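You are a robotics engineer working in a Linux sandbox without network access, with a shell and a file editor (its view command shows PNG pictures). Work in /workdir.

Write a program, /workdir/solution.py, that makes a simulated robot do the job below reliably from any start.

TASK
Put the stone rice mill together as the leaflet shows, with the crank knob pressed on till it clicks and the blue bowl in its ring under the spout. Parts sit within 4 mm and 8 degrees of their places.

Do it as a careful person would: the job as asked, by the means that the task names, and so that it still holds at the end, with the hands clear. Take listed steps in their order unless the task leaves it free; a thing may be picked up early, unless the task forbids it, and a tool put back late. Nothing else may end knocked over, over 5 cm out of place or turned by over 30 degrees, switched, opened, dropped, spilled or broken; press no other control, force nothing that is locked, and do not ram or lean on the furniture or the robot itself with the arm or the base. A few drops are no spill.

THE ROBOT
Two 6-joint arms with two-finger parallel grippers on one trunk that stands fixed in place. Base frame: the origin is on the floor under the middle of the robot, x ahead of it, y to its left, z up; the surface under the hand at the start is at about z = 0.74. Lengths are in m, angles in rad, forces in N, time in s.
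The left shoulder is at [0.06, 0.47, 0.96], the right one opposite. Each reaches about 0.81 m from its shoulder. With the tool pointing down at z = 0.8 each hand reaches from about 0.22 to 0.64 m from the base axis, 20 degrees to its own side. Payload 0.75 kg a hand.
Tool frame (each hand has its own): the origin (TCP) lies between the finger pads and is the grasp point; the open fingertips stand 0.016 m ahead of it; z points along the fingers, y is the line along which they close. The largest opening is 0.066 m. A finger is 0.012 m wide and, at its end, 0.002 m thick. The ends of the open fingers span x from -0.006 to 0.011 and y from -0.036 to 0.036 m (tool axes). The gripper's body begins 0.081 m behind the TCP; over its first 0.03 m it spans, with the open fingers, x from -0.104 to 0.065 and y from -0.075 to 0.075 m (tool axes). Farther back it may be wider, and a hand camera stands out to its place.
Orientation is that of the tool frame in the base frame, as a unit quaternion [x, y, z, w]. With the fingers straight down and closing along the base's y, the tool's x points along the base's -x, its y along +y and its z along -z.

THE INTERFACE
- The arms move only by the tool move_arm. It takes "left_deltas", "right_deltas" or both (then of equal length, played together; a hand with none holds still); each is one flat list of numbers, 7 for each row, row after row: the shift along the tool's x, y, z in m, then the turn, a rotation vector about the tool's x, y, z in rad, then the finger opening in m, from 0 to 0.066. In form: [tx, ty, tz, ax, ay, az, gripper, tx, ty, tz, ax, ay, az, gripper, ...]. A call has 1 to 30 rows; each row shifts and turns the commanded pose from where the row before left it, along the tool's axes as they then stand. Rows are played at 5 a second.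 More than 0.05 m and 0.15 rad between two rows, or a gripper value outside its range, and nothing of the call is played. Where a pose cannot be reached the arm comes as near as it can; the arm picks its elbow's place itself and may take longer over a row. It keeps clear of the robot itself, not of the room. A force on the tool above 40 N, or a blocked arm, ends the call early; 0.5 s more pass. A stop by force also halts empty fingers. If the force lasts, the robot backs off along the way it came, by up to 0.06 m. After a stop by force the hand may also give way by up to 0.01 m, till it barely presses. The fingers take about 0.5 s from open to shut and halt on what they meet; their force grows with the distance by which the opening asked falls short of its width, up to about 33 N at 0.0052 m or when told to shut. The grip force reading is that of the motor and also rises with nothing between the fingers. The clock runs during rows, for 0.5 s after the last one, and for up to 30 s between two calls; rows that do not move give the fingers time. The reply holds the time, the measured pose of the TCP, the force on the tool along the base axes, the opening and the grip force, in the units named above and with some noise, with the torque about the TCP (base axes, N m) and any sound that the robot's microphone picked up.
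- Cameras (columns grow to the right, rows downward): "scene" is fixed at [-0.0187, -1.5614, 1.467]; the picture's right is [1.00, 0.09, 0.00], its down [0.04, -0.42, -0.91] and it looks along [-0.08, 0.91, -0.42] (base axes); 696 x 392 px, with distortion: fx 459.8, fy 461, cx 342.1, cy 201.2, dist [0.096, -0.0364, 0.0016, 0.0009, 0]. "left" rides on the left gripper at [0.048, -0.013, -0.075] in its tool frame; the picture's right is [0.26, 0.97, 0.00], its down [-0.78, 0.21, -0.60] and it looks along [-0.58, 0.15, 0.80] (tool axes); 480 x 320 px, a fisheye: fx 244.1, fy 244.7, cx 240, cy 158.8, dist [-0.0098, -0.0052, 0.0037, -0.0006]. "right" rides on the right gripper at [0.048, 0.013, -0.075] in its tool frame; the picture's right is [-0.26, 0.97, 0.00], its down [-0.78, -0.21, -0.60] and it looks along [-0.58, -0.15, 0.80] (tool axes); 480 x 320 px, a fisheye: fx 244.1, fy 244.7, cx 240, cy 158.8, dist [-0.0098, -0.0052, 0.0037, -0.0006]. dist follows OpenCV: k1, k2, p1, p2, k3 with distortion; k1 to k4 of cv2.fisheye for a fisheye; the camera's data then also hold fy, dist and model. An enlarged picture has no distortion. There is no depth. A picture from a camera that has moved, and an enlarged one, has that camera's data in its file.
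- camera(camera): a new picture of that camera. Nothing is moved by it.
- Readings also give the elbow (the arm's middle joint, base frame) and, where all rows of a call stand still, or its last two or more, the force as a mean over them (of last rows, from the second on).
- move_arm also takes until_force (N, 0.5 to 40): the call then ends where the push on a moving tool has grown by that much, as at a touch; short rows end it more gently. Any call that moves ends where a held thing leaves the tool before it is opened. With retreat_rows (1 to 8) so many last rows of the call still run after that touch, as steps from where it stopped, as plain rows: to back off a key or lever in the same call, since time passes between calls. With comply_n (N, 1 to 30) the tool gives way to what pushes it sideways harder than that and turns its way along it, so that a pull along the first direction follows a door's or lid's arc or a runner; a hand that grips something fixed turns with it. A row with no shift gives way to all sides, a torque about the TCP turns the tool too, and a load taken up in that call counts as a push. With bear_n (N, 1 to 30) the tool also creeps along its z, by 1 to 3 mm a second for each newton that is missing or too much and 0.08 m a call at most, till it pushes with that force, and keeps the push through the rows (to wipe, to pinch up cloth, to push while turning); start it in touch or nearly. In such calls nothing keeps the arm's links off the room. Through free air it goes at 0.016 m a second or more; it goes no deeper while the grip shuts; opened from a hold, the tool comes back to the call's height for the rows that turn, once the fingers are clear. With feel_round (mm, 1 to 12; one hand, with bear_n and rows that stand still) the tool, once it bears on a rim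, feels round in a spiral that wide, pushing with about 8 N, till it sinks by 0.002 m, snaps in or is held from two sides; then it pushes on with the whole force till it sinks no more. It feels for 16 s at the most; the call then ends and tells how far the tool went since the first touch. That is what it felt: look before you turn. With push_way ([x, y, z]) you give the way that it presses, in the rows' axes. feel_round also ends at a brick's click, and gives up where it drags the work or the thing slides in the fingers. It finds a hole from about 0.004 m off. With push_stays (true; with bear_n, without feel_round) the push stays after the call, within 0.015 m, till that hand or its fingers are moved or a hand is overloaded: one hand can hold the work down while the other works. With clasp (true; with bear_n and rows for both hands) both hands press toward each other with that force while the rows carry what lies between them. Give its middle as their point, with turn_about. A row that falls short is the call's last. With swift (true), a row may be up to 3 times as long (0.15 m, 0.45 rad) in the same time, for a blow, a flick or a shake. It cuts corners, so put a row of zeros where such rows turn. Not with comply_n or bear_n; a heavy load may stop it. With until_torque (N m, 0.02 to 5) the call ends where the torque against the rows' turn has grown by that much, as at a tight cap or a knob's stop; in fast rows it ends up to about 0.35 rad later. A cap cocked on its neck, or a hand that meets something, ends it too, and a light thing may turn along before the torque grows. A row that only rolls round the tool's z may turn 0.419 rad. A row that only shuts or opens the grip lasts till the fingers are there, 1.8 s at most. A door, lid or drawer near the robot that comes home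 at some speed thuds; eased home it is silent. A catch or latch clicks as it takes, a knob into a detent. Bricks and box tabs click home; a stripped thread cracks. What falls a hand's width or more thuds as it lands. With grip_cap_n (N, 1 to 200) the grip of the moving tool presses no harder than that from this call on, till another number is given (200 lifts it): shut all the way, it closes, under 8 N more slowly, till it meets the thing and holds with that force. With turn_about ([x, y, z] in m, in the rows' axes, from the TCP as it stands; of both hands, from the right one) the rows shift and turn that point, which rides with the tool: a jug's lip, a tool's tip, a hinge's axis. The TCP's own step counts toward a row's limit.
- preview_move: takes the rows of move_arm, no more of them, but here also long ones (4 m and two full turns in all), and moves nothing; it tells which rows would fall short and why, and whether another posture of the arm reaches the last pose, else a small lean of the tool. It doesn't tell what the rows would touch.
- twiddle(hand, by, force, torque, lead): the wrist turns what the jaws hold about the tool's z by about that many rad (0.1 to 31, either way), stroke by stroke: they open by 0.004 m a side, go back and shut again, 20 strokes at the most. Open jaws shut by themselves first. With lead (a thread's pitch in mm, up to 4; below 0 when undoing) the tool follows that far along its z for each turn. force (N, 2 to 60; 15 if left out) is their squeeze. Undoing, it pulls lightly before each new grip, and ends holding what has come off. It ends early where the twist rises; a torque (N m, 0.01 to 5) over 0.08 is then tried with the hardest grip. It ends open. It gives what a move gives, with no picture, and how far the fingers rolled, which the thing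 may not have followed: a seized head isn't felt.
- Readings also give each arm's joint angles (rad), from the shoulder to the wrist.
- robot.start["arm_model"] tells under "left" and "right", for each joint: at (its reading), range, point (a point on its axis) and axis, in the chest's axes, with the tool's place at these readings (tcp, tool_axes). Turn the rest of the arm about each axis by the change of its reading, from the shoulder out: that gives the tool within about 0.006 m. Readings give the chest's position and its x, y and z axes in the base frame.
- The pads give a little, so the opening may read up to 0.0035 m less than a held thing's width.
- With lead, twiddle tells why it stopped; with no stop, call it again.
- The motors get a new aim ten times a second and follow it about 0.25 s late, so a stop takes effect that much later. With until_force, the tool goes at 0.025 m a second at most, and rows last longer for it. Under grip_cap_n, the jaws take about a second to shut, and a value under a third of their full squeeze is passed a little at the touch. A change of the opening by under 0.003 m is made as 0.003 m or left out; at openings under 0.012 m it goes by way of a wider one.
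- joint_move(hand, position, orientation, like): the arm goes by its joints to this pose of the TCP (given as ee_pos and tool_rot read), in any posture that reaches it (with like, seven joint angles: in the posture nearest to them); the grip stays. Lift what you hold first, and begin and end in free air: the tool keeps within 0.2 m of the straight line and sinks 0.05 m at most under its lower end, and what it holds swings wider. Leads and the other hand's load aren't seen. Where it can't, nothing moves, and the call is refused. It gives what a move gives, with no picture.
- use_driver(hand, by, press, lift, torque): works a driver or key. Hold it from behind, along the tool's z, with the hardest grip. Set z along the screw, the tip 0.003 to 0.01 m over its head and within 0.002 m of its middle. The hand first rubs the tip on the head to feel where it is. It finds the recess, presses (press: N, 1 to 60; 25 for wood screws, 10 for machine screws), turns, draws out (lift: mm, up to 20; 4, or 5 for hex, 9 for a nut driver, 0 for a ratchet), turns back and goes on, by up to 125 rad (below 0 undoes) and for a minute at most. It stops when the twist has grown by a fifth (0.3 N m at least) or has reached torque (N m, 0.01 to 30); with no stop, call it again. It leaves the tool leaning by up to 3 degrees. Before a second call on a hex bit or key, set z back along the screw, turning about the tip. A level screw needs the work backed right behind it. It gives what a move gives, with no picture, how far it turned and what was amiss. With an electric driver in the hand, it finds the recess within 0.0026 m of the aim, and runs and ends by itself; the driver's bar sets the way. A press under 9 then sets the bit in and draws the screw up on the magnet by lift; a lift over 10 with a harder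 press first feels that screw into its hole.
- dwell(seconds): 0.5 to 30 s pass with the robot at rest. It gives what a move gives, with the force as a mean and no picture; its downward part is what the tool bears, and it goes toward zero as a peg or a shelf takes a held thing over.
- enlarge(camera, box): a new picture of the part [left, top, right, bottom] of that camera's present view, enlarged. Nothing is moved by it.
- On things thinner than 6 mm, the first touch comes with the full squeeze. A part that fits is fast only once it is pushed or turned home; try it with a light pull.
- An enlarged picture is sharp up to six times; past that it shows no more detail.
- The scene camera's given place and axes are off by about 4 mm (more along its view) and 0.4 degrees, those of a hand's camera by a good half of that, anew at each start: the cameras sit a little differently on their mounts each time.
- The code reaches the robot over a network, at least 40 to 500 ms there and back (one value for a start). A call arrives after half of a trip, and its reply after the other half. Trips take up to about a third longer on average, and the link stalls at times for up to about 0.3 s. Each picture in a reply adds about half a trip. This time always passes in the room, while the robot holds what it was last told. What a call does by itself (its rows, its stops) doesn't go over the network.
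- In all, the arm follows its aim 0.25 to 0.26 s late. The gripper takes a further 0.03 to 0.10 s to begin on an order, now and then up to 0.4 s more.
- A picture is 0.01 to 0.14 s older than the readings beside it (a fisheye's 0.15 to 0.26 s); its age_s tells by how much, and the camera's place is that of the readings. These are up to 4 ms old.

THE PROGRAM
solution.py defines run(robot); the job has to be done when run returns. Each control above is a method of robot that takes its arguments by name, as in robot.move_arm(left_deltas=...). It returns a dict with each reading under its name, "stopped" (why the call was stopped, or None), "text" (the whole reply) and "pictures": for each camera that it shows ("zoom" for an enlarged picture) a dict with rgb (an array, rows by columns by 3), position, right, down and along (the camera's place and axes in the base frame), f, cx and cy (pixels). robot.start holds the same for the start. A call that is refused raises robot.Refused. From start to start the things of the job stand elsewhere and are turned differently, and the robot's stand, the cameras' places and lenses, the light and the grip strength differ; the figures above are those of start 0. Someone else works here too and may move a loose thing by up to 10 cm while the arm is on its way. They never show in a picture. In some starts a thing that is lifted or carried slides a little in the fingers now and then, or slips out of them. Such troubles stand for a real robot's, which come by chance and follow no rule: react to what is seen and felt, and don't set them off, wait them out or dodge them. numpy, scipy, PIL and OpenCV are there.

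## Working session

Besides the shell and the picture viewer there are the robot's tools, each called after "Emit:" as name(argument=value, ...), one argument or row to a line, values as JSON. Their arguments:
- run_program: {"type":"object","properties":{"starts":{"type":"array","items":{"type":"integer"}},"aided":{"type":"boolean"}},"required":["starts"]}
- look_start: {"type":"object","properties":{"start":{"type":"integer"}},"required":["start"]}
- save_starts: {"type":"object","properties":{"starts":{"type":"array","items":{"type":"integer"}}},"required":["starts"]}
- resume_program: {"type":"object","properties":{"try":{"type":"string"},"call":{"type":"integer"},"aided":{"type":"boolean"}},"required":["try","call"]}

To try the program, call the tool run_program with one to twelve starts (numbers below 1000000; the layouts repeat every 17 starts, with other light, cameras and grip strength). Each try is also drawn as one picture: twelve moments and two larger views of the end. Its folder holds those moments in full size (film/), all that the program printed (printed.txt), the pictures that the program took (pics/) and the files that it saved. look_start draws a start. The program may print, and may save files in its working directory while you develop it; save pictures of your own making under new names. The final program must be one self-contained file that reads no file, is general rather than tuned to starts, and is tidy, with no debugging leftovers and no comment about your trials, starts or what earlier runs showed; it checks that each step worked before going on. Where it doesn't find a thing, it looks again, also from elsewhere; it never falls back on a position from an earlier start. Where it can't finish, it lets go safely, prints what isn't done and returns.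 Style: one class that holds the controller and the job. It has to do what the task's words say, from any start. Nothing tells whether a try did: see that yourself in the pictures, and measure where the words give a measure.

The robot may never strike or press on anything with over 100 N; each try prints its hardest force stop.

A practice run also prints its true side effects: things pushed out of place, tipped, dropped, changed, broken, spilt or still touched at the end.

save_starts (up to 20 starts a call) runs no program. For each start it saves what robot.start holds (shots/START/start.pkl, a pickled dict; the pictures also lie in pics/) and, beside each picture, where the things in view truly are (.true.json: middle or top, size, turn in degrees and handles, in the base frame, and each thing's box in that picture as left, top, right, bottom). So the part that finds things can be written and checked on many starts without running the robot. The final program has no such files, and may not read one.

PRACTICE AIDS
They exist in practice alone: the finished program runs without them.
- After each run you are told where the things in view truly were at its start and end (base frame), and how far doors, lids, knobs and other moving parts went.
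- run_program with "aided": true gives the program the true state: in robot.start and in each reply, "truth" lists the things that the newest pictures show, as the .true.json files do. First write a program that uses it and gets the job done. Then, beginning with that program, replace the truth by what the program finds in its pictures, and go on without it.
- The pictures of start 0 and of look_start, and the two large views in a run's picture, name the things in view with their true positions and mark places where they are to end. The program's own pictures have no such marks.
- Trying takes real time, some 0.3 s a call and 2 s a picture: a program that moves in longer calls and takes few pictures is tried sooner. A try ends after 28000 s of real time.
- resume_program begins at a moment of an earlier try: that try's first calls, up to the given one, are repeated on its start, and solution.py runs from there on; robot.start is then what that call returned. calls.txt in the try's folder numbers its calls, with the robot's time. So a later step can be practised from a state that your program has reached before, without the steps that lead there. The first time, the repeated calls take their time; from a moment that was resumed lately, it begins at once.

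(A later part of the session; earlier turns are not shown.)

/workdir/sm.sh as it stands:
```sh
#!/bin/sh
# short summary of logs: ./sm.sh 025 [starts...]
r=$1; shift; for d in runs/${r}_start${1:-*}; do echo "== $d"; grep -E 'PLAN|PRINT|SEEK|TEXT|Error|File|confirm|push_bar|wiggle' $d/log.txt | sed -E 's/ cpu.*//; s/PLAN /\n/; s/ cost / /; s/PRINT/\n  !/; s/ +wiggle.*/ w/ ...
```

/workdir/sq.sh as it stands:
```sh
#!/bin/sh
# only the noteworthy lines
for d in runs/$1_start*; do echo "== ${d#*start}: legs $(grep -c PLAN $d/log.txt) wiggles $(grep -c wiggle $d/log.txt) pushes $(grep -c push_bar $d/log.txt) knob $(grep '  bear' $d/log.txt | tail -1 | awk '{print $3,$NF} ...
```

Emit:
run_program(
  starts=[154,155,157,158,160,162,163,164,166,167,168,169],
)

```text
start 154: the program ran to its end; ended at 767 s after 644 calls; force stops 0; side effects: none; picture: runs/044_start154/film.png
truly, at the start (base frame, m): mill base middle [0.487, -0.098, 0.808], turned -91.0 degrees; pivot peg middle [0.289, -0.532, 0.748], turned -174.0 degrees; bronze bush middle [0.455, -0.376, 0.761], turned -82.0 degrees; top stone middle [0.498, 0.247, 0.782], turned 74.0 degrees; crank pin middle [0.268, -0.451, 0.797], turned 9.0 degrees; crank grip middle [0.38, 0.11, 0.779], turned 147.0 degrees; rice hopper middle [0.605, -0.324, 0.785], turned 81.0 degrees; small blue bowl middle [0.309, -0.052, 0.773], turned -179.0 degrees; crank knob middle [0.358, 0.279, 0.762], turned -154.0 degrees; mill board middle [0.448, -0.07, 0.753], turned -91.0 degrees
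truly, at the end (base frame, m): mill base middle [0.488, -0.098, 0.808], turned -91.0 degrees; pivot peg middle [0.49, -0.041, 0.863], turned -170.0 degrees; bronze bush middle [0.49, -0.041, 0.873], turned -135.0 degrees; top stone middle [0.492, -0.023, 0.894], turned 88.0 degrees; crank pin middle [0.494, 0.042, 0.949], turned -36.0 degrees; crank grip middle [0.495, 0.042, 0.956], turned -110.0 degrees; rice hopper middle [0.453, -0.039, 0.921], turned 109.0 degrees; small blue bowl middle [0.485, -0.211, 0.785], turned -180.0 degrees; crank knob middle [0.494, 0.042, 0.996], turned 70.0 degrees

start 155: the program ran to its end; ended at 987 s after 798 calls; force stops 0; side effects: none; picture: runs/044_start155/film.png
truly, at the start (base frame, m): mill base middle [0.525, 0.074, 0.808], turned -164.0 degrees; pivot peg middle [0.561, -0.366, 0.748], turned 178.0 degrees; bronze bush middle [0.478, -0.249, 0.761], turned -91.0 degrees; top stone middle [0.657, 0.38, 0.782], turned 62.0 degrees; crank pin middle [0.363, -0.3, 0.785], turned -140.0 degrees; crank grip middle [0.497, 0.267, 0.779], turned -14.0 degrees; rice hopper middle [0.698, -0.18, 0.785], turned -126.0 degrees; small blue bowl middle [0.396, -0.168, 0.774], turned -104.0 degrees; crank knob middle [0.49, 0.457, 0.762], turned -13.0 degrees; mill board middle [0.551, 0.078, 0.753], turned -90.0 degrees
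truly, at the end (base frame, m): mill base middle [0.525, 0.074, 0.808], turned -164.0 degrees; bronze bush middle [0.581, 0.09, 0.873], turned -48.0 degrees; top stone middle [0.597, 0.095, 0.894], turned 16.0 degrees; crank pin middle [0.66, 0.113, 0.949], turned -109.0 degrees; crank grip middle [0.66, 0.113, 0.956], turned 60.0 degrees; rice hopper middle [0.569, 0.128, 0.921], turned -80.0 degrees; small blue bowl middle [0.417, 0.043, 0.785], turned -100.0 degrees; crank knob middle [0.66, 0.113, 0.996], turned 63.0 degrees

start 157: the program ran to its end; ended at 1116 s after 857 calls; force stops 0; side effects: none; picture: runs/044_start157/film.png
truly, at the start (base frame, m): mill base middle [0.492, 0.074, 0.808], turned -91.0 degrees; pivot peg middle [0.366, -0.223, 0.775], turned 30.0 degrees; bronze bush middle [0.299, -0.254, 0.761], turned 115.0 degrees; top stone middle [0.546, 0.342, 0.782], turned -83.0 degrees; crank pin middle [0.376, -0.279, 0.797], turned 21.0 degrees; crank grip middle [0.322, 0.176, 0.779], turned 125.0 degrees; rice hopper middle [0.659, -0.24, 0.761], turned 86.0 degrees; small blue bowl middle [0.323, -0.001, 0.773], turned 96.0 degrees; crank knob middle [0.303, 0.113, 0.762], turned -76.0 degrees; mill board middle [0.452, 0.103, 0.753], turned -91.0 degrees
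truly, at the end (base frame, m): mill base middle [0.492, 0.074, 0.808], turned -91.0 degrees; pivot peg middle [0.493, 0.132, 0.863], turned 55.0 degrees; bronze bush middle [0.493, 0.132, 0.873], turned 157.0 degrees; top stone middle [0.493, 0.15, 0.894], turned 90.0 degrees; crank pin middle [0.493, 0.216, 0.949], turned 80.0 degrees; crank grip middle [0.493, 0.215, 0.956], turned 140.0 degrees; rice hopper middle [0.455, 0.132, 0.921], turned 68.0 degrees; small blue bowl middle [0.491, -0.037, 0.785], turned 90.0 degrees; crank knob middle [0.493, 0.216, 0.996], turned -46.0 degrees; purple puto pack middle [0.446, -0.585, 0.762], turned 3.0 degrees

start 158: the program ran to its end; ended at 1603 s after 930 calls; force stops 0; side effects: none; picture: runs/044_start158/film.png
truly, at the start (base frame, m): mill base middle [0.54, -0.031, 0.808], turned -89.0 degrees; pivot peg middle [0.374, -0.383, 0.775], turned 169.0 degrees; bronze bush middle [0.444, -0.448, 0.753], turned 0.0 degrees; top stone middle [0.587, 0.281, 0.782], turned -32.0 degrees; crank pin middle [0.429, -0.24, 0.797], turned 19.0 degrees; crank grip middle [0.355, 0.255, 0.779], turned 15.0 degrees; rice hopper middle [0.56, -0.368, 0.785], turned 117.0 degrees; small blue bowl middle [0.339, -0.065, 0.773], turned 115.0 degrees; crank knob middle [0.327, 0.128, 0.762], turned -54.0 degrees; mill board middle [0.5, -0.004, 0.753], turned -89.0 degrees
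truly, at the end (base frame, m): mill base middle [0.541, -0.031, 0.808], turned -89.0 degrees; pivot peg middle [0.541, 0.026, 0.864], turned -56.0 degrees; bronze bush middle [0.541, 0.026, 0.873], turned 128.0 degrees; top stone middle [0.542, 0.043, 0.894], turned 90.0 degrees; crank pin middle [0.542, 0.108, 0.949], turned 59.0 degrees; crank grip middle [0.542, 0.107, 0.956], turned 119.0 degrees; rice hopper middle [0.503, 0.026, 0.921], turned -108.0 degrees; small blue bowl middle [0.541, -0.143, 0.785], turned 103.0 degrees; crank knob middle [0.542, 0.108, 0.996], turned 79.0 degrees

start 160: the program ran to its end; ended at 1070 s after 882 calls; force stops 0; side effects: none; picture: runs/044_start160/film.png
truly, at the start (base frame, m): mill base middle [0.586, 0.006, 0.808], turned -93.0 degrees; pivot peg middle [0.389, -0.24, 0.775], turned -138.0 degrees; bronze bush middle [0.588, -0.386, 0.761], turned -54.0 degrees; top stone middle [0.638, 0.265, 0.782], turned 167.0 degrees; crank pin middle [0.422, -0.387, 0.785], turned 12.0 degrees; crank grip middle [0.46, 0.185, 0.779], turned 20.0 degrees; rice hopper middle [0.663, -0.26, 0.785], turned -167.0 degrees; small blue bowl middle [0.393, -0.101, 0.773], turned 146.0 degrees; crank knob middle [0.472, 0.358, 0.762], turned -93.0 degrees; mill board middle [0.548, 0.036, 0.753], turned -93.0 degrees
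truly, at the end (base frame, m): mill base middle [0.587, 0.006, 0.808], turned -93.0 degrees; pivot peg middle [0.591, 0.063, 0.864], turned -82.0 degrees; top stone middle [0.593, 0.081, 0.894], turned 87.0 degrees; crank pin middle [0.597, 0.146, 0.949], turned 113.0 degrees; crank grip middle [0.597, 0.146, 0.956], turned 107.0 degrees; rice hopper middle [0.554, 0.065, 0.921], turned -123.0 degrees; small blue bowl middle [0.581, -0.106, 0.785], turned 94.0 degrees; crank knob middle [0.597, 0.146, 0.996], turned 8.0 degrees

start 162: the program ran to its end; ended at 871 s after 726 calls; force stops 0; side effects: none; picture: runs/044_start162/film.png
truly, at the start (base frame, m): mill base middle [0.559, 0.139, 0.808], turned -3.0 degrees; pivot peg middle [0.39, -0.274, 0.748], turned -1.0 degrees; bronze bush middle [0.399, -0.123, 0.761], turned 27.0 degrees; top stone middle [0.543, 0.427, 0.782], turned 165.0 degrees; crank pin middle [0.586, -0.233, 0.797], turned -7.0 degrees; crank grip middle [0.398, 0.361, 0.779], turned 179.0 degrees; rice hopper middle [0.633, -0.141, 0.785], turned -35.0 degrees; small blue bowl middle [0.315, -0.118, 0.773], turned 2.0 degrees; crank knob middle [0.316, 0.256, 0.762], turned -169.0 degrees; mill board middle [0.484, 0.181, 0.753], turned -89.0 degrees
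truly, at the end (base frame, m): mill base middle [0.56, 0.139, 0.808], turned -3.0 degrees; pivot peg middle [0.502, 0.141, 0.863], turned -154.0 degrees; bronze bush middle [0.502, 0.142, 0.873], turned 146.0 degrees; top stone middle [0.485, 0.143, 0.894], turned 177.0 degrees; crank grip middle [0.419, 0.145, 0.956], turned 146.0 degrees; rice hopper middle [0.5, 0.103, 0.921], turned -25.0 degrees; small blue bowl middle [0.672, 0.133, 0.785], turned 41.0 degrees; crank knob middle [0.419, 0.146, 0.996], turned 172.0 degrees; purple puto pack middle [0.496, -0.535, 0.762], turned 3.0 degrees; mill board middle [0.484, 0.181, 0.753], turned -89.0 degrees

start 163: the program ran to its end; ended at 1138 s after 715 calls; force stops 0; side effects: none; picture: runs/044_start163/film.png
truly, at the start (base frame, m): mill base middle [0.491, -0.099, 0.808], turned -90.0 degrees; pivot peg middle [0.492, -0.459, 0.775], turned -36.0 degrees; bronze bush middle [0.402, -0.388, 0.761], turned 126.0 degrees; top stone middle [0.497, 0.211, 0.782], turned 45.0 degrees; crank pin middle [0.453, -0.391, 0.797], turned -86.0 degrees; crank grip middle [0.295, 0.057, 0.779], turned 0.0 degrees; rice hopper middle [0.663, -0.427, 0.761], turned -92.0 degrees; small blue bowl middle [0.309, -0.217, 0.773], turned -177.0 degrees; crank knob middle [0.284, 0.227, 0.762], turned -82.0 degrees; mill board middle [0.451, -0.072, 0.753], turned -90.0 degrees
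truly, at the end (base frame, m): mill base middle [0.492, -0.099, 0.808], turned -90.0 degrees; bronze bush middle [0.492, -0.043, 0.873], turned -168.0 degrees; top stone middle [0.492, -0.026, 0.894], turned 90.0 degrees; crank pin middle [0.492, 0.039, 0.949], turned -176.0 degrees; crank grip middle [0.493, 0.039, 0.956], turned -105.0 degrees; rice hopper middle [0.454, -0.043, 0.921], turned -51.0 degrees; small blue bowl middle [0.491, -0.212, 0.785], turned 179.0 degrees; crank knob middle [0.492, 0.039, 0.996], turned 40.0 degrees

start 164: the program ran to its end; ended at 1112 s after 801 calls; force stops 0; side effects: none; picture: runs/044_start164/film.png
truly, at the start (base frame, m): mill base middle [0.492, -0.187, 0.808], turned -88.0 degrees; pivot peg middle [0.244, -0.352, 0.748], turned -76.0 degrees; bronze bush middle [0.494, -0.471, 0.761], turned 15.0 degrees; top stone middle [0.483, 0.109, 0.782], turned -70.0 degrees; crank pin middle [0.395, -0.49, 0.797], turned -46.0 degrees; crank grip middle [0.318, 0.107, 0.779], turned 85.0 degrees; rice hopper middle [0.658, -0.274, 0.773], turned -97.0 degrees; small blue bowl middle [0.476, -0.569, 0.773], turned -4.0 degrees; crank knob middle [0.286, 0.24, 0.762], turned 22.0 degrees; mill board middle [0.452, -0.16, 0.753], turned -88.0 degrees
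truly, at the end (base frame, m): mill base middle [0.493, -0.186, 0.808], turned -88.0 degrees; pivot peg middle [0.491, -0.129, 0.863], turned 106.0 degrees; top stone middle [0.491, -0.111, 0.894], turned 92.0 degrees; crank pin middle [0.489, -0.046, 0.949], turned -125.0 degrees; crank grip middle [0.49, -0.046, 0.956], turned 73.0 degrees; rice hopper middle [0.453, -0.129, 0.921], turned -66.0 degrees; small blue bowl middle [0.496, -0.298, 0.785], turned 30.0 degrees; crank knob middle [0.489, -0.046, 0.996], turned 114.0 degrees; mill board middle [0.452, -0.16, 0.753], turned -88.0 degrees

start 166: the program ran to its end; ended at 901 s after 725 calls; force stops 0; side effects: none; picture: runs/044_start166/film.png
truly, at the start (base frame, m): mill base middle [0.541, 0.001, 0.808], turned -90.0 degrees; pivot peg middle [0.377, -0.421, 0.748], turned -175.0 degrees; bronze bush middle [0.46, -0.361, 0.761], turned 28.0 degrees; top stone middle [0.507, 0.321, 0.782], turned -76.0 degrees; crank pin middle [0.469, -0.293, 0.797], turned 65.0 degrees; crank grip middle [0.406, 0.192, 0.779], turned -109.0 degrees; rice hopper middle [0.701, -0.304, 0.773], turned -114.0 degrees; small blue bowl middle [0.324, 0.05, 0.773], turned -146.0 degrees; crank knob middle [0.328, 0.38, 0.762], turned -33.0 degrees; mill board middle [0.501, 0.028, 0.753], turned -90.0 degrees
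truly, at the end (base frame, m): mill base middle [0.541, 0.001, 0.808], turned -90.0 degrees; pivot peg middle [0.542, 0.058, 0.863], turned -101.0 degrees; bronze bush middle [0.542, 0.058, 0.873], turned -72.0 degrees; top stone middle [0.543, 0.076, 0.894], turned 90.0 degrees; crank pin middle [0.543, 0.141, 0.949], turned 112.0 degrees; crank grip middle [0.543, 0.141, 0.956], turned -138.0 degrees; rice hopper middle [0.504, 0.059, 0.921], turned -96.0 degrees; small blue bowl middle [0.541, -0.112, 0.785], turned -177.0 degrees; crank knob middle [0.543, 0.141, 0.996], turned 70.0 degrees

start 167: the program ran to its end; ended at 1100 s after 934 calls; force stops 0; side effects: none; picture: runs/044_start167/film.png
truly, at the start (base frame, m): mill base middle [0.591, 0.001, 0.808], turned -90.0 degrees; pivot peg middle [0.395, -0.364, 0.775], turned -23.0 degrees; bronze bush middle [0.391, -0.126, 0.761], turned 107.0 degrees; top stone middle [0.612, 0.316, 0.782], turned -75.0 degrees; crank pin middle [0.568, -0.23, 0.797], turned 180.0 degrees; crank grip middle [0.488, 0.213, 0.779], turned 42.0 degrees; rice hopper middle [0.729, -0.29, 0.785], turned -84.0 degrees; small blue bowl middle [0.393, -0.022, 0.773], turned 131.0 degrees; crank knob middle [0.46, 0.341, 0.762], turned 100.0 degrees; mill board middle [0.551, 0.028, 0.753], turned -90.0 degrees
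truly, at the end (base frame, m): mill base middle [0.592, 0.0, 0.808], turned -90.0 degrees; pivot peg middle [0.592, 0.057, 0.863], turned 56.0 degrees; bronze bush middle [0.593, 0.057, 0.873], turned 100.0 degrees; top stone middle [0.594, 0.074, 0.894], turned 89.0 degrees; crank grip middle [0.596, 0.138, 0.956], turned 132.0 degrees; rice hopper middle [0.555, 0.058, 0.921], turned -84.0 degrees; small blue bowl middle [0.59, -0.112, 0.785], turned 90.0 degrees; crank knob middle [0.595, 0.139, 0.996], turned -33.0 degrees

start 168: the program ran to its end; ended at 992 s after 812 calls; force stops 0; side effects: none; picture: runs/044_start168/film.png
truly, at the start (base frame, m): mill base middle [0.496, 0.222, 0.808], turned -89.0 degrees; pivot peg middle [0.294, -0.199, 0.748], turned -179.0 degrees; bronze bush middle [0.354, -0.058, 0.761], turned 178.0 degrees; top stone middle [0.538, 0.52, 0.782], turned -128.0 degrees; crank pin middle [0.295, 0.072, 0.797], turned 132.0 degrees; crank grip middle [0.391, 0.505, 0.779], turned 57.0 degrees; rice hopper middle [0.578, 0.006, 0.785], turned 31.0 degrees; small blue bowl middle [0.325, 0.195, 0.773], turned 67.0 degrees; crank knob middle [0.236, 0.298, 0.75], turned -32.0 degrees; mill board middle [0.456, 0.248, 0.753], turned -89.0 degrees
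truly, at the end (base frame, m): mill base middle [0.496, 0.222, 0.808], turned -88.0 degrees; pivot peg middle [0.494, 0.279, 0.863], turned 13.0 degrees; bronze bush middle [0.494, 0.279, 0.873], turned -104.0 degrees; top stone middle [0.494, 0.296, 0.894], turned 91.0 degrees; crank pin middle [0.493, 0.361, 0.949], turned 178.0 degrees; crank grip middle [0.493, 0.361, 0.956], turned 44.0 degrees; rice hopper middle [0.456, 0.278, 0.921], turned 47.0 degrees; small blue bowl middle [0.5, 0.11, 0.785], turned 80.0 degrees; crank knob middle [0.493, 0.361, 0.996], turned -70.0 degrees; purple puto pack middle [0.446, -0.485, 0.762], turned 3.0 degrees; mill board middle [0.456, 0.248, 0.753], turned -89.0 degrees

start 169: the program ran to its end; ended at 897 s after 741 calls; force stops 0; side effects: none; picture: runs/044_start169/film.png
truly, at the start (base frame, m): mill base middle [0.546, -0.073, 0.808], turned -89.0 degrees; pivot peg middle [0.538, -0.348, 0.775], turned 172.0 degrees; bronze bush middle [0.492, -0.304, 0.761], turned -12.0 degrees; top stone middle [0.566, 0.245, 0.782], turned -28.0 degrees; crank pin middle [0.366, -0.412, 0.797], turned -8.0 degrees; crank grip middle [0.417, 0.216, 0.779], turned 101.0 degrees; rice hopper middle [0.715, -0.294, 0.773], turned 26.0 degrees; small blue bowl middle [0.371, -0.274, 0.773], turned 16.0 degrees; crank knob middle [0.403, 0.332, 0.762], turned 54.0 degrees; mill board middle [0.506, -0.046, 0.753], turned -89.0 degrees
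truly, at the end (base frame, m): mill base middle [0.547, -0.073, 0.808], turned -89.0 degrees; bronze bush middle [0.546, -0.016, 0.873], turned -136.0 degrees; top stone middle [0.547, 0.001, 0.894], turned 91.0 degrees; crank pin middle [0.546, 0.066, 0.949], turned 40.0 degrees; crank grip middle [0.546, 0.065, 0.956], turned -138.0 degrees; rice hopper middle [0.509, -0.017, 0.921], turned 58.0 degrees; small blue bowl middle [0.549, -0.185, 0.785], turned 33.0 degrees; crank knob middle [0.546, 0.066, 0.996], turned 145.0 degrees
```

```bash
cd /workdir && ./sq.sh 044 | cut -c1-220
```

```text
== 154: legs 8 wiggles 0 pushes 1 knob -8 True pokes 0 bowl [ 0.1 -0.3 -0.3] True
== 155: legs 12 wiggles 6 pushes 1 knob -8 True pokes 1 bowl [-0.4  0.4 -0.4] True
== 157: legs 12 wiggles 2 pushes 0 knob -10 True pokes 0 bowl [ 1.2  0.6 -0.2] True
== 158: legs 13 wiggles 0 pushes 1 knob -8 True pokes 0 bowl [-0.4 -0.5 -0.4] True
  SEEK hopper [ 0.57 -0.37  0.78]
== 160: legs 12 wiggles 2 pushes 3 knob -9 True pokes 0 bowl [ 0.5  0.8 -0.4] True
== 162: legs 11 wiggles 3 pushes 0 knob -9 True pokes 0 bowl [-0.1 -0.6 -0.4] True
== 163: legs 9 wiggles 5 pushes 2 knob -9 True pokes 0 bowl [ 0.1  0.4 -0. ] True
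== 164: legs 16 wiggles 2 pushes 0 knob -8 True pokes 0 bowl [-0.2  0.7 -0.1] True
  SEEK bush [ 0.49 -0.48  0.76]
  SEEK bowl [ 0.48 -0.6   0.76]
PRINT Trouble: the bush does not get to its seat.
== 166: legs 9 wiggles 3 pushes 2 knob -7 True pokes 0 bowl [ 0.4  0.2 -0.3] True
== 167: legs 11 wiggles 4 pushes 6 knob -9 True pokes 0 bowl [-2.   0.1 -0.1] True
== 168: legs 11 wiggles 1 pushes 2 knob -5 True pokes 0 bowl [0.2 0.5 0.3] True
== 169: legs 10 wiggles 2 pushes 1 knob -8 True pokes 0 bowl [-0.1  0.1 -0.4] True
```

```bash
cd /workdir && cat src/a_geometry.py src/b_shapes.py
```

```text
"""Puts the stone rice mill together with two arms and their hand cameras.

The cameras find every thing by fitting the outline of its known shape to the
edges in their pictures. The arms first calibrate themselves on the mill base.
Each part is then carried to its place, by way of the board where it has to
change hands or be stood up, lined up by both cameras and lowered by feel.
"""
import re
from functools import partial
from itertools import product
from types import SimpleNamespace as Record

import cv2
import numpy as np
from scipy.optimize import least_squares, lsq_linear
from scipy.spatial import ConvexHull
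from scipy.spatial.transform import Rotation

MM = 0.001
DEG = np.pi / 180
X, Y, Z = np.eye(3)


# ---------------------------------------------------------------- geometry

def norm(v):
    return np.linalg.norm(v, axis=-1)


def unit(v):
    return v / (norm(v)[..., None] + 1e-12)


def wrap(angle):
    return (angle + np.pi) % (2 * np.pi) - np.pi


def shift(offset):
    """Pose, or stack of poses, that only shifts."""
    offset = np.asarray(offset, float)
    T = np.zeros(offset.shape[:-1] + (4, 4)) + np.eye(4)
    T[..., :3, 3] = offset
    return T


def turn(vector):
    """Pose, or stack of poses, that only turns by a rotation vector."""
    vector = np.asarray(vector, float)
    T = shift(0 * vector)
    T[..., :3, :3] = Rotation.from_rotvec(vector.reshape(-1, 3)).as_matrix().reshape(vector.shape + (3,))
    return T


def spin(axis, angle):
    cross, angle = np.cross(np.eye(3), axis), np.asarray(angle, float)[..., None, None]
    T = np.zeros(angle.shape[:-2] + (4, 4)) + np.eye(4)
    T[..., :3, :3] += np.sin(angle) * cross + (1 - np.cos(angle)) * (cross @ cross)
    return T


def twist(motion, pivot):
    """Pose that turns about the pivot by motion[:3] and shifts by motion[3:]."""
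    return shift(pivot + motion[..., 3:]) @ turn(motion[..., :3]) @ shift(-pivot)


def gap(start, end):
    """The motion that twists one pose, about its origin, into another."""
    return np.concatenate([rotation_vector(end @ inverse(start)), origin(end) - origin(start)], -1)


def inverse(T):
    return np.linalg.inv(T)


def origin(T):
    return T[..., :3, 3]


def rotation_vector(T):
    return Rotation.from_matrix(T[..., :3, :3].reshape(-1, 3, 3)).as_rotvec().reshape(T.shape[:-2] + (3,))


def rotate(T, vectors):
    return vectors @ np.swapaxes(T[..., :3, :3], -1, -2)


def apply(T, points):
    points = np.asarray(points, float)
    return rotate(T, points) + (origin(T) if points.ndim == 1 else origin(T)[..., None, :])


def heading(vector):
    return np.arctan2(vector[..., 1], vector[..., 0])


def angle_between(a, b):
    return np.arctan2(norm(np.cross(a, b)), np.sum(a * b, axis=-1))


def turn_onto(a, b):
    """Shortest turn that brings direction a onto direction b."""
    return turn(unit(np.cross(a, b)) * angle_between(a, b)[..., None])


def changed(record, **fields):
    return Record(**{**vars(record), **fields})


def grid(*axes):
    return np.stack(np.meshgrid(*axes, indexing='ij'), -1).reshape(-1, len(axes))


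def span(reach, step):
    """Values about zero, at most one step apart, out to the reach on both sides."""
    return np.linspace(-reach, reach, 2 * int(np.ceil(reach / step)) + 1)


# -------------------------------------------------------------- kinematics

HANDS = ('left', 'right')
SHOULDER = {'left': np.array([0.06, 0.47, 0.96]), 'right': np.array([0.06, -0.47, 0.96])}
UPPER_ARM, FOREARM, HAND_LENGTH = np.array([0.0595, 0.0, 0.3]), 0.3, 0.1998
MOUNT = {'left': np.array([47.7, -12.55, -75]) * MM, 'right': np.array([47.7, 12.55, -75]) * MM}
JOINT_LOW = np.array([-2.5, -1.7, 0.45, -2.2, 0.25, -2.85])
JOINT_HIGH = np.array([2.5, 1.15, 2.9, 2.2, 2.05, 2.85])
STIFFNESS = np.array([100, 145, 200, 55, 55, 55])  # N m per rad


def other(hand):
    return 'left' if hand == 'right' else 'right'


def arm_frames(hand, q):
    """Poses of the elbow, the wrist and the tool at the joint angles q."""
    elbow = shift(SHOULDER[hand]) @ spin(Z, q[..., 0]) @ spin(Y, q[..., 1]) @ shift(UPPER_ARM)
    wrist = elbow @ spin(Y, q[..., 2]) @ shift(FOREARM * Z)
    tool = wrist @ spin(Z, q[..., 3]) @ spin(Y, q[..., 4]) @ spin(Z, q[..., 5]) @ shift(HAND_LENGTH * Z)
    return elbow, wrist, tool


def forward(hand, q):
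    return arm_frames(hand, q)[2]


def joints(hand, T):
    """Joint angles for the tool pose T; the arm is stretched out where T is too far."""
    wrist = origin(T) - HAND_LENGTH * T[..., :3, 2] - SHOULDER[hand]
    upper, crook = norm(UPPER_ARM), np.arctan2(UPPER_ARM[0], UPPER_ARM[2])
    bend = np.arccos(np.clip((norm(wrist) ** 2 - upper ** 2 - FOREARM ** 2) / (2 * upper * FOREARM), -1, 1))
    waist = heading(wrist)
    lean = (np.arctan2(norm(wrist[..., :2]), wrist[..., 2])
            - np.arctan2(FOREARM * np.sin(bend), upper + FOREARM * np.cos(bend)))
    M = spin(Y, -lean - bend) @ spin(Z, -waist) @ T
    return np.stack([waist, lean - crook, bend + crook, heading(M[..., :3, 2]),
                     np.arccos(np.clip(M[..., 2, 2], -1, 1)), np.arctan2(M[..., 2, 1], -M[..., 2, 0])], -1)


def jacobian(hand, q, point=np.zeros(3)):
    """For each joint, how its turning twists the tool about a point of the tool."""
    q = q[..., None, :]
    return gap(forward(hand, q) @ shift(point), forward(hand, q + 1e-6 * np.eye(6)) @ shift(point)) / 1e-6


def joint_room(q):
    """How far the nearest joint is from the end of its working range."""
    return np.minimum(q - JOINT_LOW, JOINT_HIGH - q).min(-1)


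# ------------------------------------------------------------------ shapes

def lathe(profile, x=0.0, y=0.0):
    """Round solid from its (radius, height) corners in mm, counter-clockwise."""
    corners = np.array(profile, float) * MM
    sides = np.roll(corners, -1, 0) - corners
    at = np.array([x, y, 0]) * MM
    middle = (corners[:, 1].min() + corners[:, 1].max()) / 2
    return Record(round=True, at=at, corners=corners, sides=sides, normals=unit(sides[:, ::-1] * [1, -1]),
                  middle=at + middle * Z, radius=norm(corners - [0, middle]).max())


def hull(corners):
    """Convex solid from its corners in mm."""
    corners = np.array(corners, float) * MM
    mesh = ConvexHull(corners)
    edges = [(*corners[np.intersect1d(mesh.simplices[a], mesh.simplices[b])], *mesh.equations[[a, b], :3])
             for a, row in enumerate(mesh.neighbors) for b in row
             if a < b and mesh.equations[a, :3] @ mesh.equations[b, :3] < 0.95]
    middle = (corners.min(0) + corners.max(0)) / 2
    return Record(round=False, planes=np.unique(mesh.equations.round(7), axis=0), edges=edges,
                  faces=corners[mesh.simplices], middle=middle, radius=norm(corners - middle).max())


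def block(xs, ys, zs):
    return hull(list(product(xs, ys, zs)))


def finger(side, opening):
    """One finger in the tool frame, as two stacked solids."""
    sections = [((-3.5, 7.5), 2, 16.5), ((-17, 28), 31, -54), ((-17, 28), 31, -80)]
    rings = [[(x, side * (opening / MM / 2 + 0.7 + y), z) for x in xs for y in (0, thick)] for xs, thick, z in sections]
    return [hull(rings[0] + rings[1]), hull(rings[1] + rings[2])]


def solid_rim(solid, eye, step):
    """Points, tangents and outward normals along the edges of a solid that face the eye."""
    pieces = []

    def add_line(start, end, normal):
        count = max(1, int(norm(end - start) / step))
        along = (np.arange(count)[:, None] + 0.5) / count
        pieces.append((start + along * (end - start), unit(end - start) + 0 * along, unit(normal) + 0 * along))

    if not solid.round:
        for start, end, a, b in solid.edges:
            if max(a @ (eye - start), b @ (eye - start)) > 0:
                add_line(start, end, a + b)
        return pieces
    eye = eye - solid.at
    reach, bearing = norm(eye[:2]) + 1e-9, heading(eye)
    for i, (r, z) in enumerate(solid.corners):
        before, after = solid.normals[i - 1], solid.normals[i]
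        if r > 0:
            count = max(12, int(2 * np.pi * r / step))
            angle = (np.arange(count) + 0.37 * i) * 2 * np.pi / count
            a, b = (n[0] * (reach * np.cos(angle - bearing) - r) + n[1] * (eye[2] - z) > 0 for n in (before, after))
            angle = angle[(a != b) | (a & b & (before @ after < 0.9))]
            out, mean = np.c_[np.cos(angle), np.sin(angle), 0 * angle], unit(before + after)
            pieces.append((solid.at + r * out + z * Z, out @ np.array([Y, -X, Z]), mean[0] * out + mean[1] * Z))
        grazing = (after[0] * r + after[1] * (z - eye[2])) / (after[0] * reach) if after[0] > 0.02 else 1
        if abs(grazing) < 1:
            for angle in bearing + np.arccos(grazing) * np.array([1, -1]):
                plane = np.array([[np.cos(angle), np.sin(angle), 0], Z])
                start = solid.at + solid.corners[i] @ plane
                add_line(start, start + solid.sides[i] @ plane, after @ plane)
    return pieces


def solid_hit(solid, starts, ways):
    """Least t > 0 at which each ray start + t * way meets the solid."""
    with np.errstate(all='ignore'):
        if not solid.round:
            closing = ways @ solid.planes[:, :3].T + 1e-12
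            t = -(starts @ solid.planes[:, :3].T + solid.planes[:, 3]) / closing
            enter, leave = np.where(closing < 0, t, 0).max(1), np.where(closing > 0, t, np.inf).min(1)
            return np.where(leave > np.maximum(enter, 0), np.maximum(enter, 0), np.inf)
        (r, z), (dr, dz) = solid.corners.T, solid.sides.T
        (px, py, pz), (wx, wy, wz) = (starts - solid.at).T[..., None], ways.T[..., None]
        flat, slope = abs(dz) < 1e-6, dr / dz
        level = r + slope * (pz - z)
        a, b = wx ** 2 + wy ** 2 - (slope * wz) ** 2, px * wx + py * wy - level * slope * wz
        root = np.sqrt(b ** 2 - a * (px ** 2 + py ** 2 - level ** 2))
        t = np.where(flat, (z - pz) / wz, np.array([-b - root, -b + root]) / a)
        along = np.where(flat, (np.hypot(px + t * wx, py + t * wy) - r) / dr, (pz + t * wz - z) / dz)
        return np.where((t > 0) & (along >= 0) & (along <= 1) & (2 * r + dr > 0), t, np.inf).min((0, 2))


def solid_distance(solid, points):
    """Distance of each point from the solid, below zero inside it."""
    if not solid.round:
        return (points @ solid.planes[:, :3].T + solid.planes[:, 3]).max(1)
    local = points - solid.at
    r, z = norm(local[:, :2])[:, None] - solid.corners[:, 0], local[:, 2:] - solid.corners[:, 1]
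    dr, dz = solid.sides.T
    along = np.clip((r * dr + z * dz) / (dr ** 2 + dz ** 2), 0, 1)
    crossings = ((z > 0) != (z > dz)) & ((z * dr - r * dz) * dz > 0)
    return np.hypot(r - along * dr, z - along * dz).min(1) * np.where(crossings.sum(1) % 2, -1, 1)


def hit(body, starts, ways):
    """Least t > 0 at which each ray start + t * way, in the base frame, meets the body."""
    back = inverse(body.pose)
    starts, ways = apply(back, starts + 0 * ways), rotate(back, ways)
    t = np.full(len(ways), np.inf)
    for solid in body.shape:
        near = norm(np.cross(solid.middle - starts, unit(ways))) < solid.radius
        if near.any():
            t[near] = np.minimum(t[near], solid_hit(solid, starts[near], ways[near]))
    return t


def distance(bodies, points, limit):
    """Distance of each point from the nearest of the bodies, up to the limit."""
    flat = points.reshape(-1, 3)
    least = np.full(len(flat), limit)
    for body in bodies:
        local = apply(inverse(body.pose), flat)
        for solid in body.shape:
            offset = local - solid.middle
            near = np.flatnonzero(np.einsum('ij,ij->i', offset, offset) < (solid.radius + limit) ** 2)
            if len(near):
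                least[near] = np.minimum(least[near], solid_distance(solid, local[near]))
    return least.reshape(points.shape[:-1])


def skin(shape, step):
    """Points spread over the surface of a shape."""
    points = []
    for solid in shape:
        if not solid.round:
            points += [np.linspace(a, b, int(norm(b - a) / step) + 2) for a, b, _, _ in solid.edges]
            for a, b, c in solid.faces:
                shares = grid(*(np.linspace(0, 1, int(norm(end - a) / step) + 2) for end in (b, c)))
                points.append(a + shares[shares.sum(1) <= 1] @ [b - a, c - a])
            continue
        for corner, side in zip(solid.corners, solid.sides):
            for r, z in corner + np.arange(0, 1, step / norm(side))[:, None] * side:
                angle = np.linspace(0, 2 * np.pi, max(8, int(2 * np.pi * r / step)), endpoint=False)
                points.append(solid.at + np.c_[r * np.cos(angle), r * np.sin(angle), z + 0 * angle])
    points = np.concatenate(points)
    return points[np.unique((points / step).round(), axis=0, return_index=True)[1]]


# The mill's frame lies on the board under the pivot, with x toward the spout.
BASIN = lathe([(0, 71), (91, 71), (100, 79), (100, 111.5), (91, 111.5), (88, 98), (64, 98), (64, 112),
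               (9.25, 112), (8.25, 111), (8.25, 88), (0, 88)])
MILL = [BASIN, block((-105, 220), (-75, 75), (0, 11)),
        lathe([(31, 11), (34, 11), (34, 15.5), (31, 15.5)], x=170),
        block((96, 137), (-22, 22), (84, 95)), block((96, 135), (13, 22), (95, 108)),
        block((96, 135), (-22, -13), (95, 108)),
        block((45, 66), (-68, 68), (11, 71)), block((-66, -45), (-68, 68), (11, 71))]
# The board's frame lies in the middle of its top, with x toward the end that has the three holders.
HOLDERS = [lathe([(bore, 0), (radius, 0), (radius, height), (bore, height)], x, y)
           for x, y, bore, radius, height in ((350, 110, 13.5, 24, 12), (360, 0, 6.5, 17, 14), (270, -110, 9.2, 19, 12))]
BOARD = [block((-420, 420), (-180, 180), (-12, 0)), *HOLDERS]
BOARD_WITH_MARGIN = [block((-423, 423), (-183, 183), (-12, 0)), *HOLDERS]
LEAFLET = [hull([(x, y, z) for x in (-520, 70) for y, z in ((215, -12), (450, -12), (330, 280), (450, 280))])]
GRIPPER_BODY = [block((-20, 26), (-74, 74), (-105, -78)), block((-106, -35), (-25, 25), (-135, -88)),
                block((26, 65), (-28, 28), (-95, -70)), block((-35, 35), (-32, 32), (-160, -105))]
STAND = [block((-300, 215), (-620, 620), (600, 772)), block((-300, -60), (-120, 120), (765, 1700))] + [
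    lathe([(0, 765), (100, 765), (100, 870), (55, 870), (55, 1000), (0, 1000)], 60, y) for y in (-470, 470)]

# Each part's frame lies in the middle of its underside, with z up as it sits in the mill.
SHAPES = {
    'peg': [lathe([(0, 0), (6.4, 0), (8, 1.6), (8, 44.4), (6.4, 46), (0, 46)])],
    'bush': [lathe([(9.3, 0), (12.85, 0), (12.85, 15.8), (11.8, 18), (9.3, 18), (8.35, 16.8), (8.35, 1.2)])],
    'stone': [lathe([(0, 18), (13, 18), (13, 0), (64, 0), (64, 38), (0, 38)]),
              hull([(x, side * y, z) for x, y in ((-50, 13), (95, 13), (99, 7)) for side in (1, -1) for z in (38, 60)]),
              lathe([(0, 60), (6.35, 60), (6.35, 60.05), (0, 60.05)], x=83),
              lathe([(0, 38), (13, 38), (13, 38.05), (0, 38.05)], y=38)],
    'pin': [lathe([(0, 0), (4.8, 0), (6, 1.2), (6, 22), (11.9, 22), (11.9, 27), (5.9, 27), (5.9, 91), (0, 91)])],
    'grip': [lathe([(7.35, 0), (13.4, 0), (13.4, 55), (7.35, 55), (6.6, 54), (6.6, 1)])],
    'knob': [lathe([(0, 10), (6.25, 10), (6.25, 0), (13.5, 0), (13.5, 16), (9, 21), (0, 21)])],
    'hopper': [lathe([(11.4, 0), (12.6, 0), (12.6, 16), (17.1, 16), (29, 55.5), (29, 66), (28, 66), (28, 55.5), (11.4, 16)])],
    'bowl': [lathe([(0, 0), (25.5, 0), (31, 7), (36.3, 14), (41, 23), (43, 33), (45.1, 42.5), (42.4, 42.5), (40.2, 33),
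                    (38.1, 23), (33, 15), (27, 9), (20, 6), (0, 5)])],
}


def resting_pose(shape, tilt):
    """Pose of a shape that rests on z = 0 with its axis tilted, its middle over the origin."""
    r, z = shape[0].corners.T
    middle = apply(spin(Y, tilt), shape[0].middle)
    return shift([-middle[0], 0, -(z * np.cos(tilt) - r * np.sin(tilt)).min()]) @ spin(Y, tilt)


def holds(point, width, depths=(0, 6, 11), leans=(0,)):
    """Ways to hold a part at a point (mm): from both sides, at any tilt about the closing line, deep or shallow."""
    side, tilt, depth, lean = grid([1, -1] if any(point[:2]) else [1], np.arange(-175, 181, 5) * DEG, depths, leans).T
    x, y, z = np.array(point) * MM
    anchor = shift(np.c_[x + 0 * side, y * side, z + 0 * side]) @ spin(X, -lean * DEG * side)
    facing = spin(Z, np.pi * (side < 0) * (y == 0))
    return Record(poses=anchor @ facing @ spin(Y, np.pi - tilt) @ shift(-2 * MM * X - np.outer(depth, Z) * MM),
                  costs=0.04 * (depth - depths[0]), width=width * MM)


def new_part(name, colours, tilts, grasps, parent, mouth, depth, either_way_up=False, weight=0.0, has_play=False,
             lead_ins=((0, 0, 0),)):
    """A part, with the colours that mark it, the tilts at which it can rest and the ways to hold it.

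    It goes into or onto its parent at the mouth, a point in the parent's frame, by the depth (mm). It comes down
    beside the mouth by a lead-in if something is overhead. A weight (N) is given where it bends the arm.
    """
    shape = SHAPES[name]
    turns = spin(Z, np.arange(0, 360, 15 if len(shape) == 1 else 360) * DEG)
    flipped = twist(np.r_[np.pi * Y, 0, 0, 0], shape[0].middle) @ turns
    look_alikes = [turns[0], flipped[0]] if name in ('bush', 'knob') else [turns[0]]  # from afar
    return Record(name=name, shape=shape, colours=colours, grasps=grasps, either_way_up=either_way_up, weight=weight,
                  parent=parent, mouth=np.array(mouth) * MM, depth=depth * MM, lead_ins=np.array(lead_ins) * MM,
                  has_play=has_play, round=len(shape) == 1, rests=[resting_pose(shape, tilt * DEG) for tilt in tilts],
                  likenesses=np.concatenate([turns, flipped]) if either_way_up else turns, look_alikes=look_alikes,
                  radius=max(norm(solid.middle - shape[0].middle) + solid.radius for solid in shape),
                  skin=skin(shape, shape[0].radius / 5), pose=None, score=0.0, in_hand=None, seated=False)


def leaflet_parts():
    """The loose parts in the order of the leaflet."""
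    return [new_part('peg', ['rosewood'], [0, 90], holds((0, 0, 38), 16, (0, 3, 6, 11)), 'mill', (0, 0, 112), 24, True),
            new_part('bush', ['bronze'], [0, 90, 180], holds((0, 0, 11), 25.7, (3, 6, 9, 13)), 'peg', (0, 0, 46), 22),
            new_part('stone', ['rosewood', 'grey'], [0], holds((3, 0, 54), 26, (3, 6, 9)), 'mill', (0, 0, 130), 18,
                     weight=12.5),
            new_part('pin', ['bamboo'], [0, 95.4], holds((0, 0, 50), 11.8), 'stone', (83, 0, 60), 20),
            new_part('grip', ['red'], [0, 90], holds((0, 0, 36), 26.8), 'pin', (0, 0, 91), 64, True),
            new_part('knob', ['rosewood'], [0, 90, 180], holds((0, 0, 9), 27, (4, 7, 10)), 'pin', (0, 0, 91), 7),
            new_part('hopper', ['grey'], [0, 73.5, 180], holds((0, 0, 61), 57, (-4, 0, 5)), 'stone', (0, 38, 38), 14),
            new_part('bowl', ['grey', 'blue'], [0], holds((0, 42.3, 36), 3, (6, 9), (12, 20)), 'mill', (170, 0, 15.5), 4,
                     has_play=True, lead_ins=((25, 0, 0), (12, 48, 0), (12, -48, 0), (-10, 72, 0), (-10, -72, 0)))]
```

```bash
cd /workdir && ./sm.sh 044 164 | cut -c1-220 | head -90
```

```text
== runs/044_start164
peg right 11.6 5^ [ 0.29 -0.35 0.76] t=172
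peg right 5.5 35^ seat t=233 w ok#31 0.90/111 0.78 [ 0.6 -0.3 -0.3] True
bush right 2.0 5 seat t=318 SEEK bush [ 0.49 -0.48 0.76]
bush right 2.0 5 seat t=353
bush right 5.5 42 seat t=369 SEEK bowl [ 0.48 -0.6 0.76]
bush right 4.8 43 seat t=401
bush right 5.9 40 seat t=423
bush right 5.6 31 seat t=448
bush right 2.0 5 seat t=473 ok#85 0.84/248 0.83 [-0.3 0.2 -0.1] True
 ! Trouble: the bush does not get to its seat.
stone left 4.1 5 [ 0.31 -0.02 0.75] t=545
stone right 2.1 0 seat t=621 ok#100 0.84/389 0.86 [0.3 0.7 0.3] True
pin right 2.0 25 seat t=718 ok#111 0.85/175 0.78 [-0.2 0.4 -1.8] True
grip right 1.7 30 seat t=795 w ok#120 0.90/179 0.87 [-0.2 0.4 -0.4] True
knob left 4.6 45 seat t=879 heard: snap ok#127 0.87/212 0.92 [ 0.1 -0. -2.8] True
hopper right 1.9 25 seat t=955 ok#135 0.89/351 0.80 [0.1 0.4 0.1] True
bowl right 1.4 12 seat t=1022 ok#143 0.87/365 0.77 [-0.2 0.7 -0.1] True
 ! The mill is put together.
```

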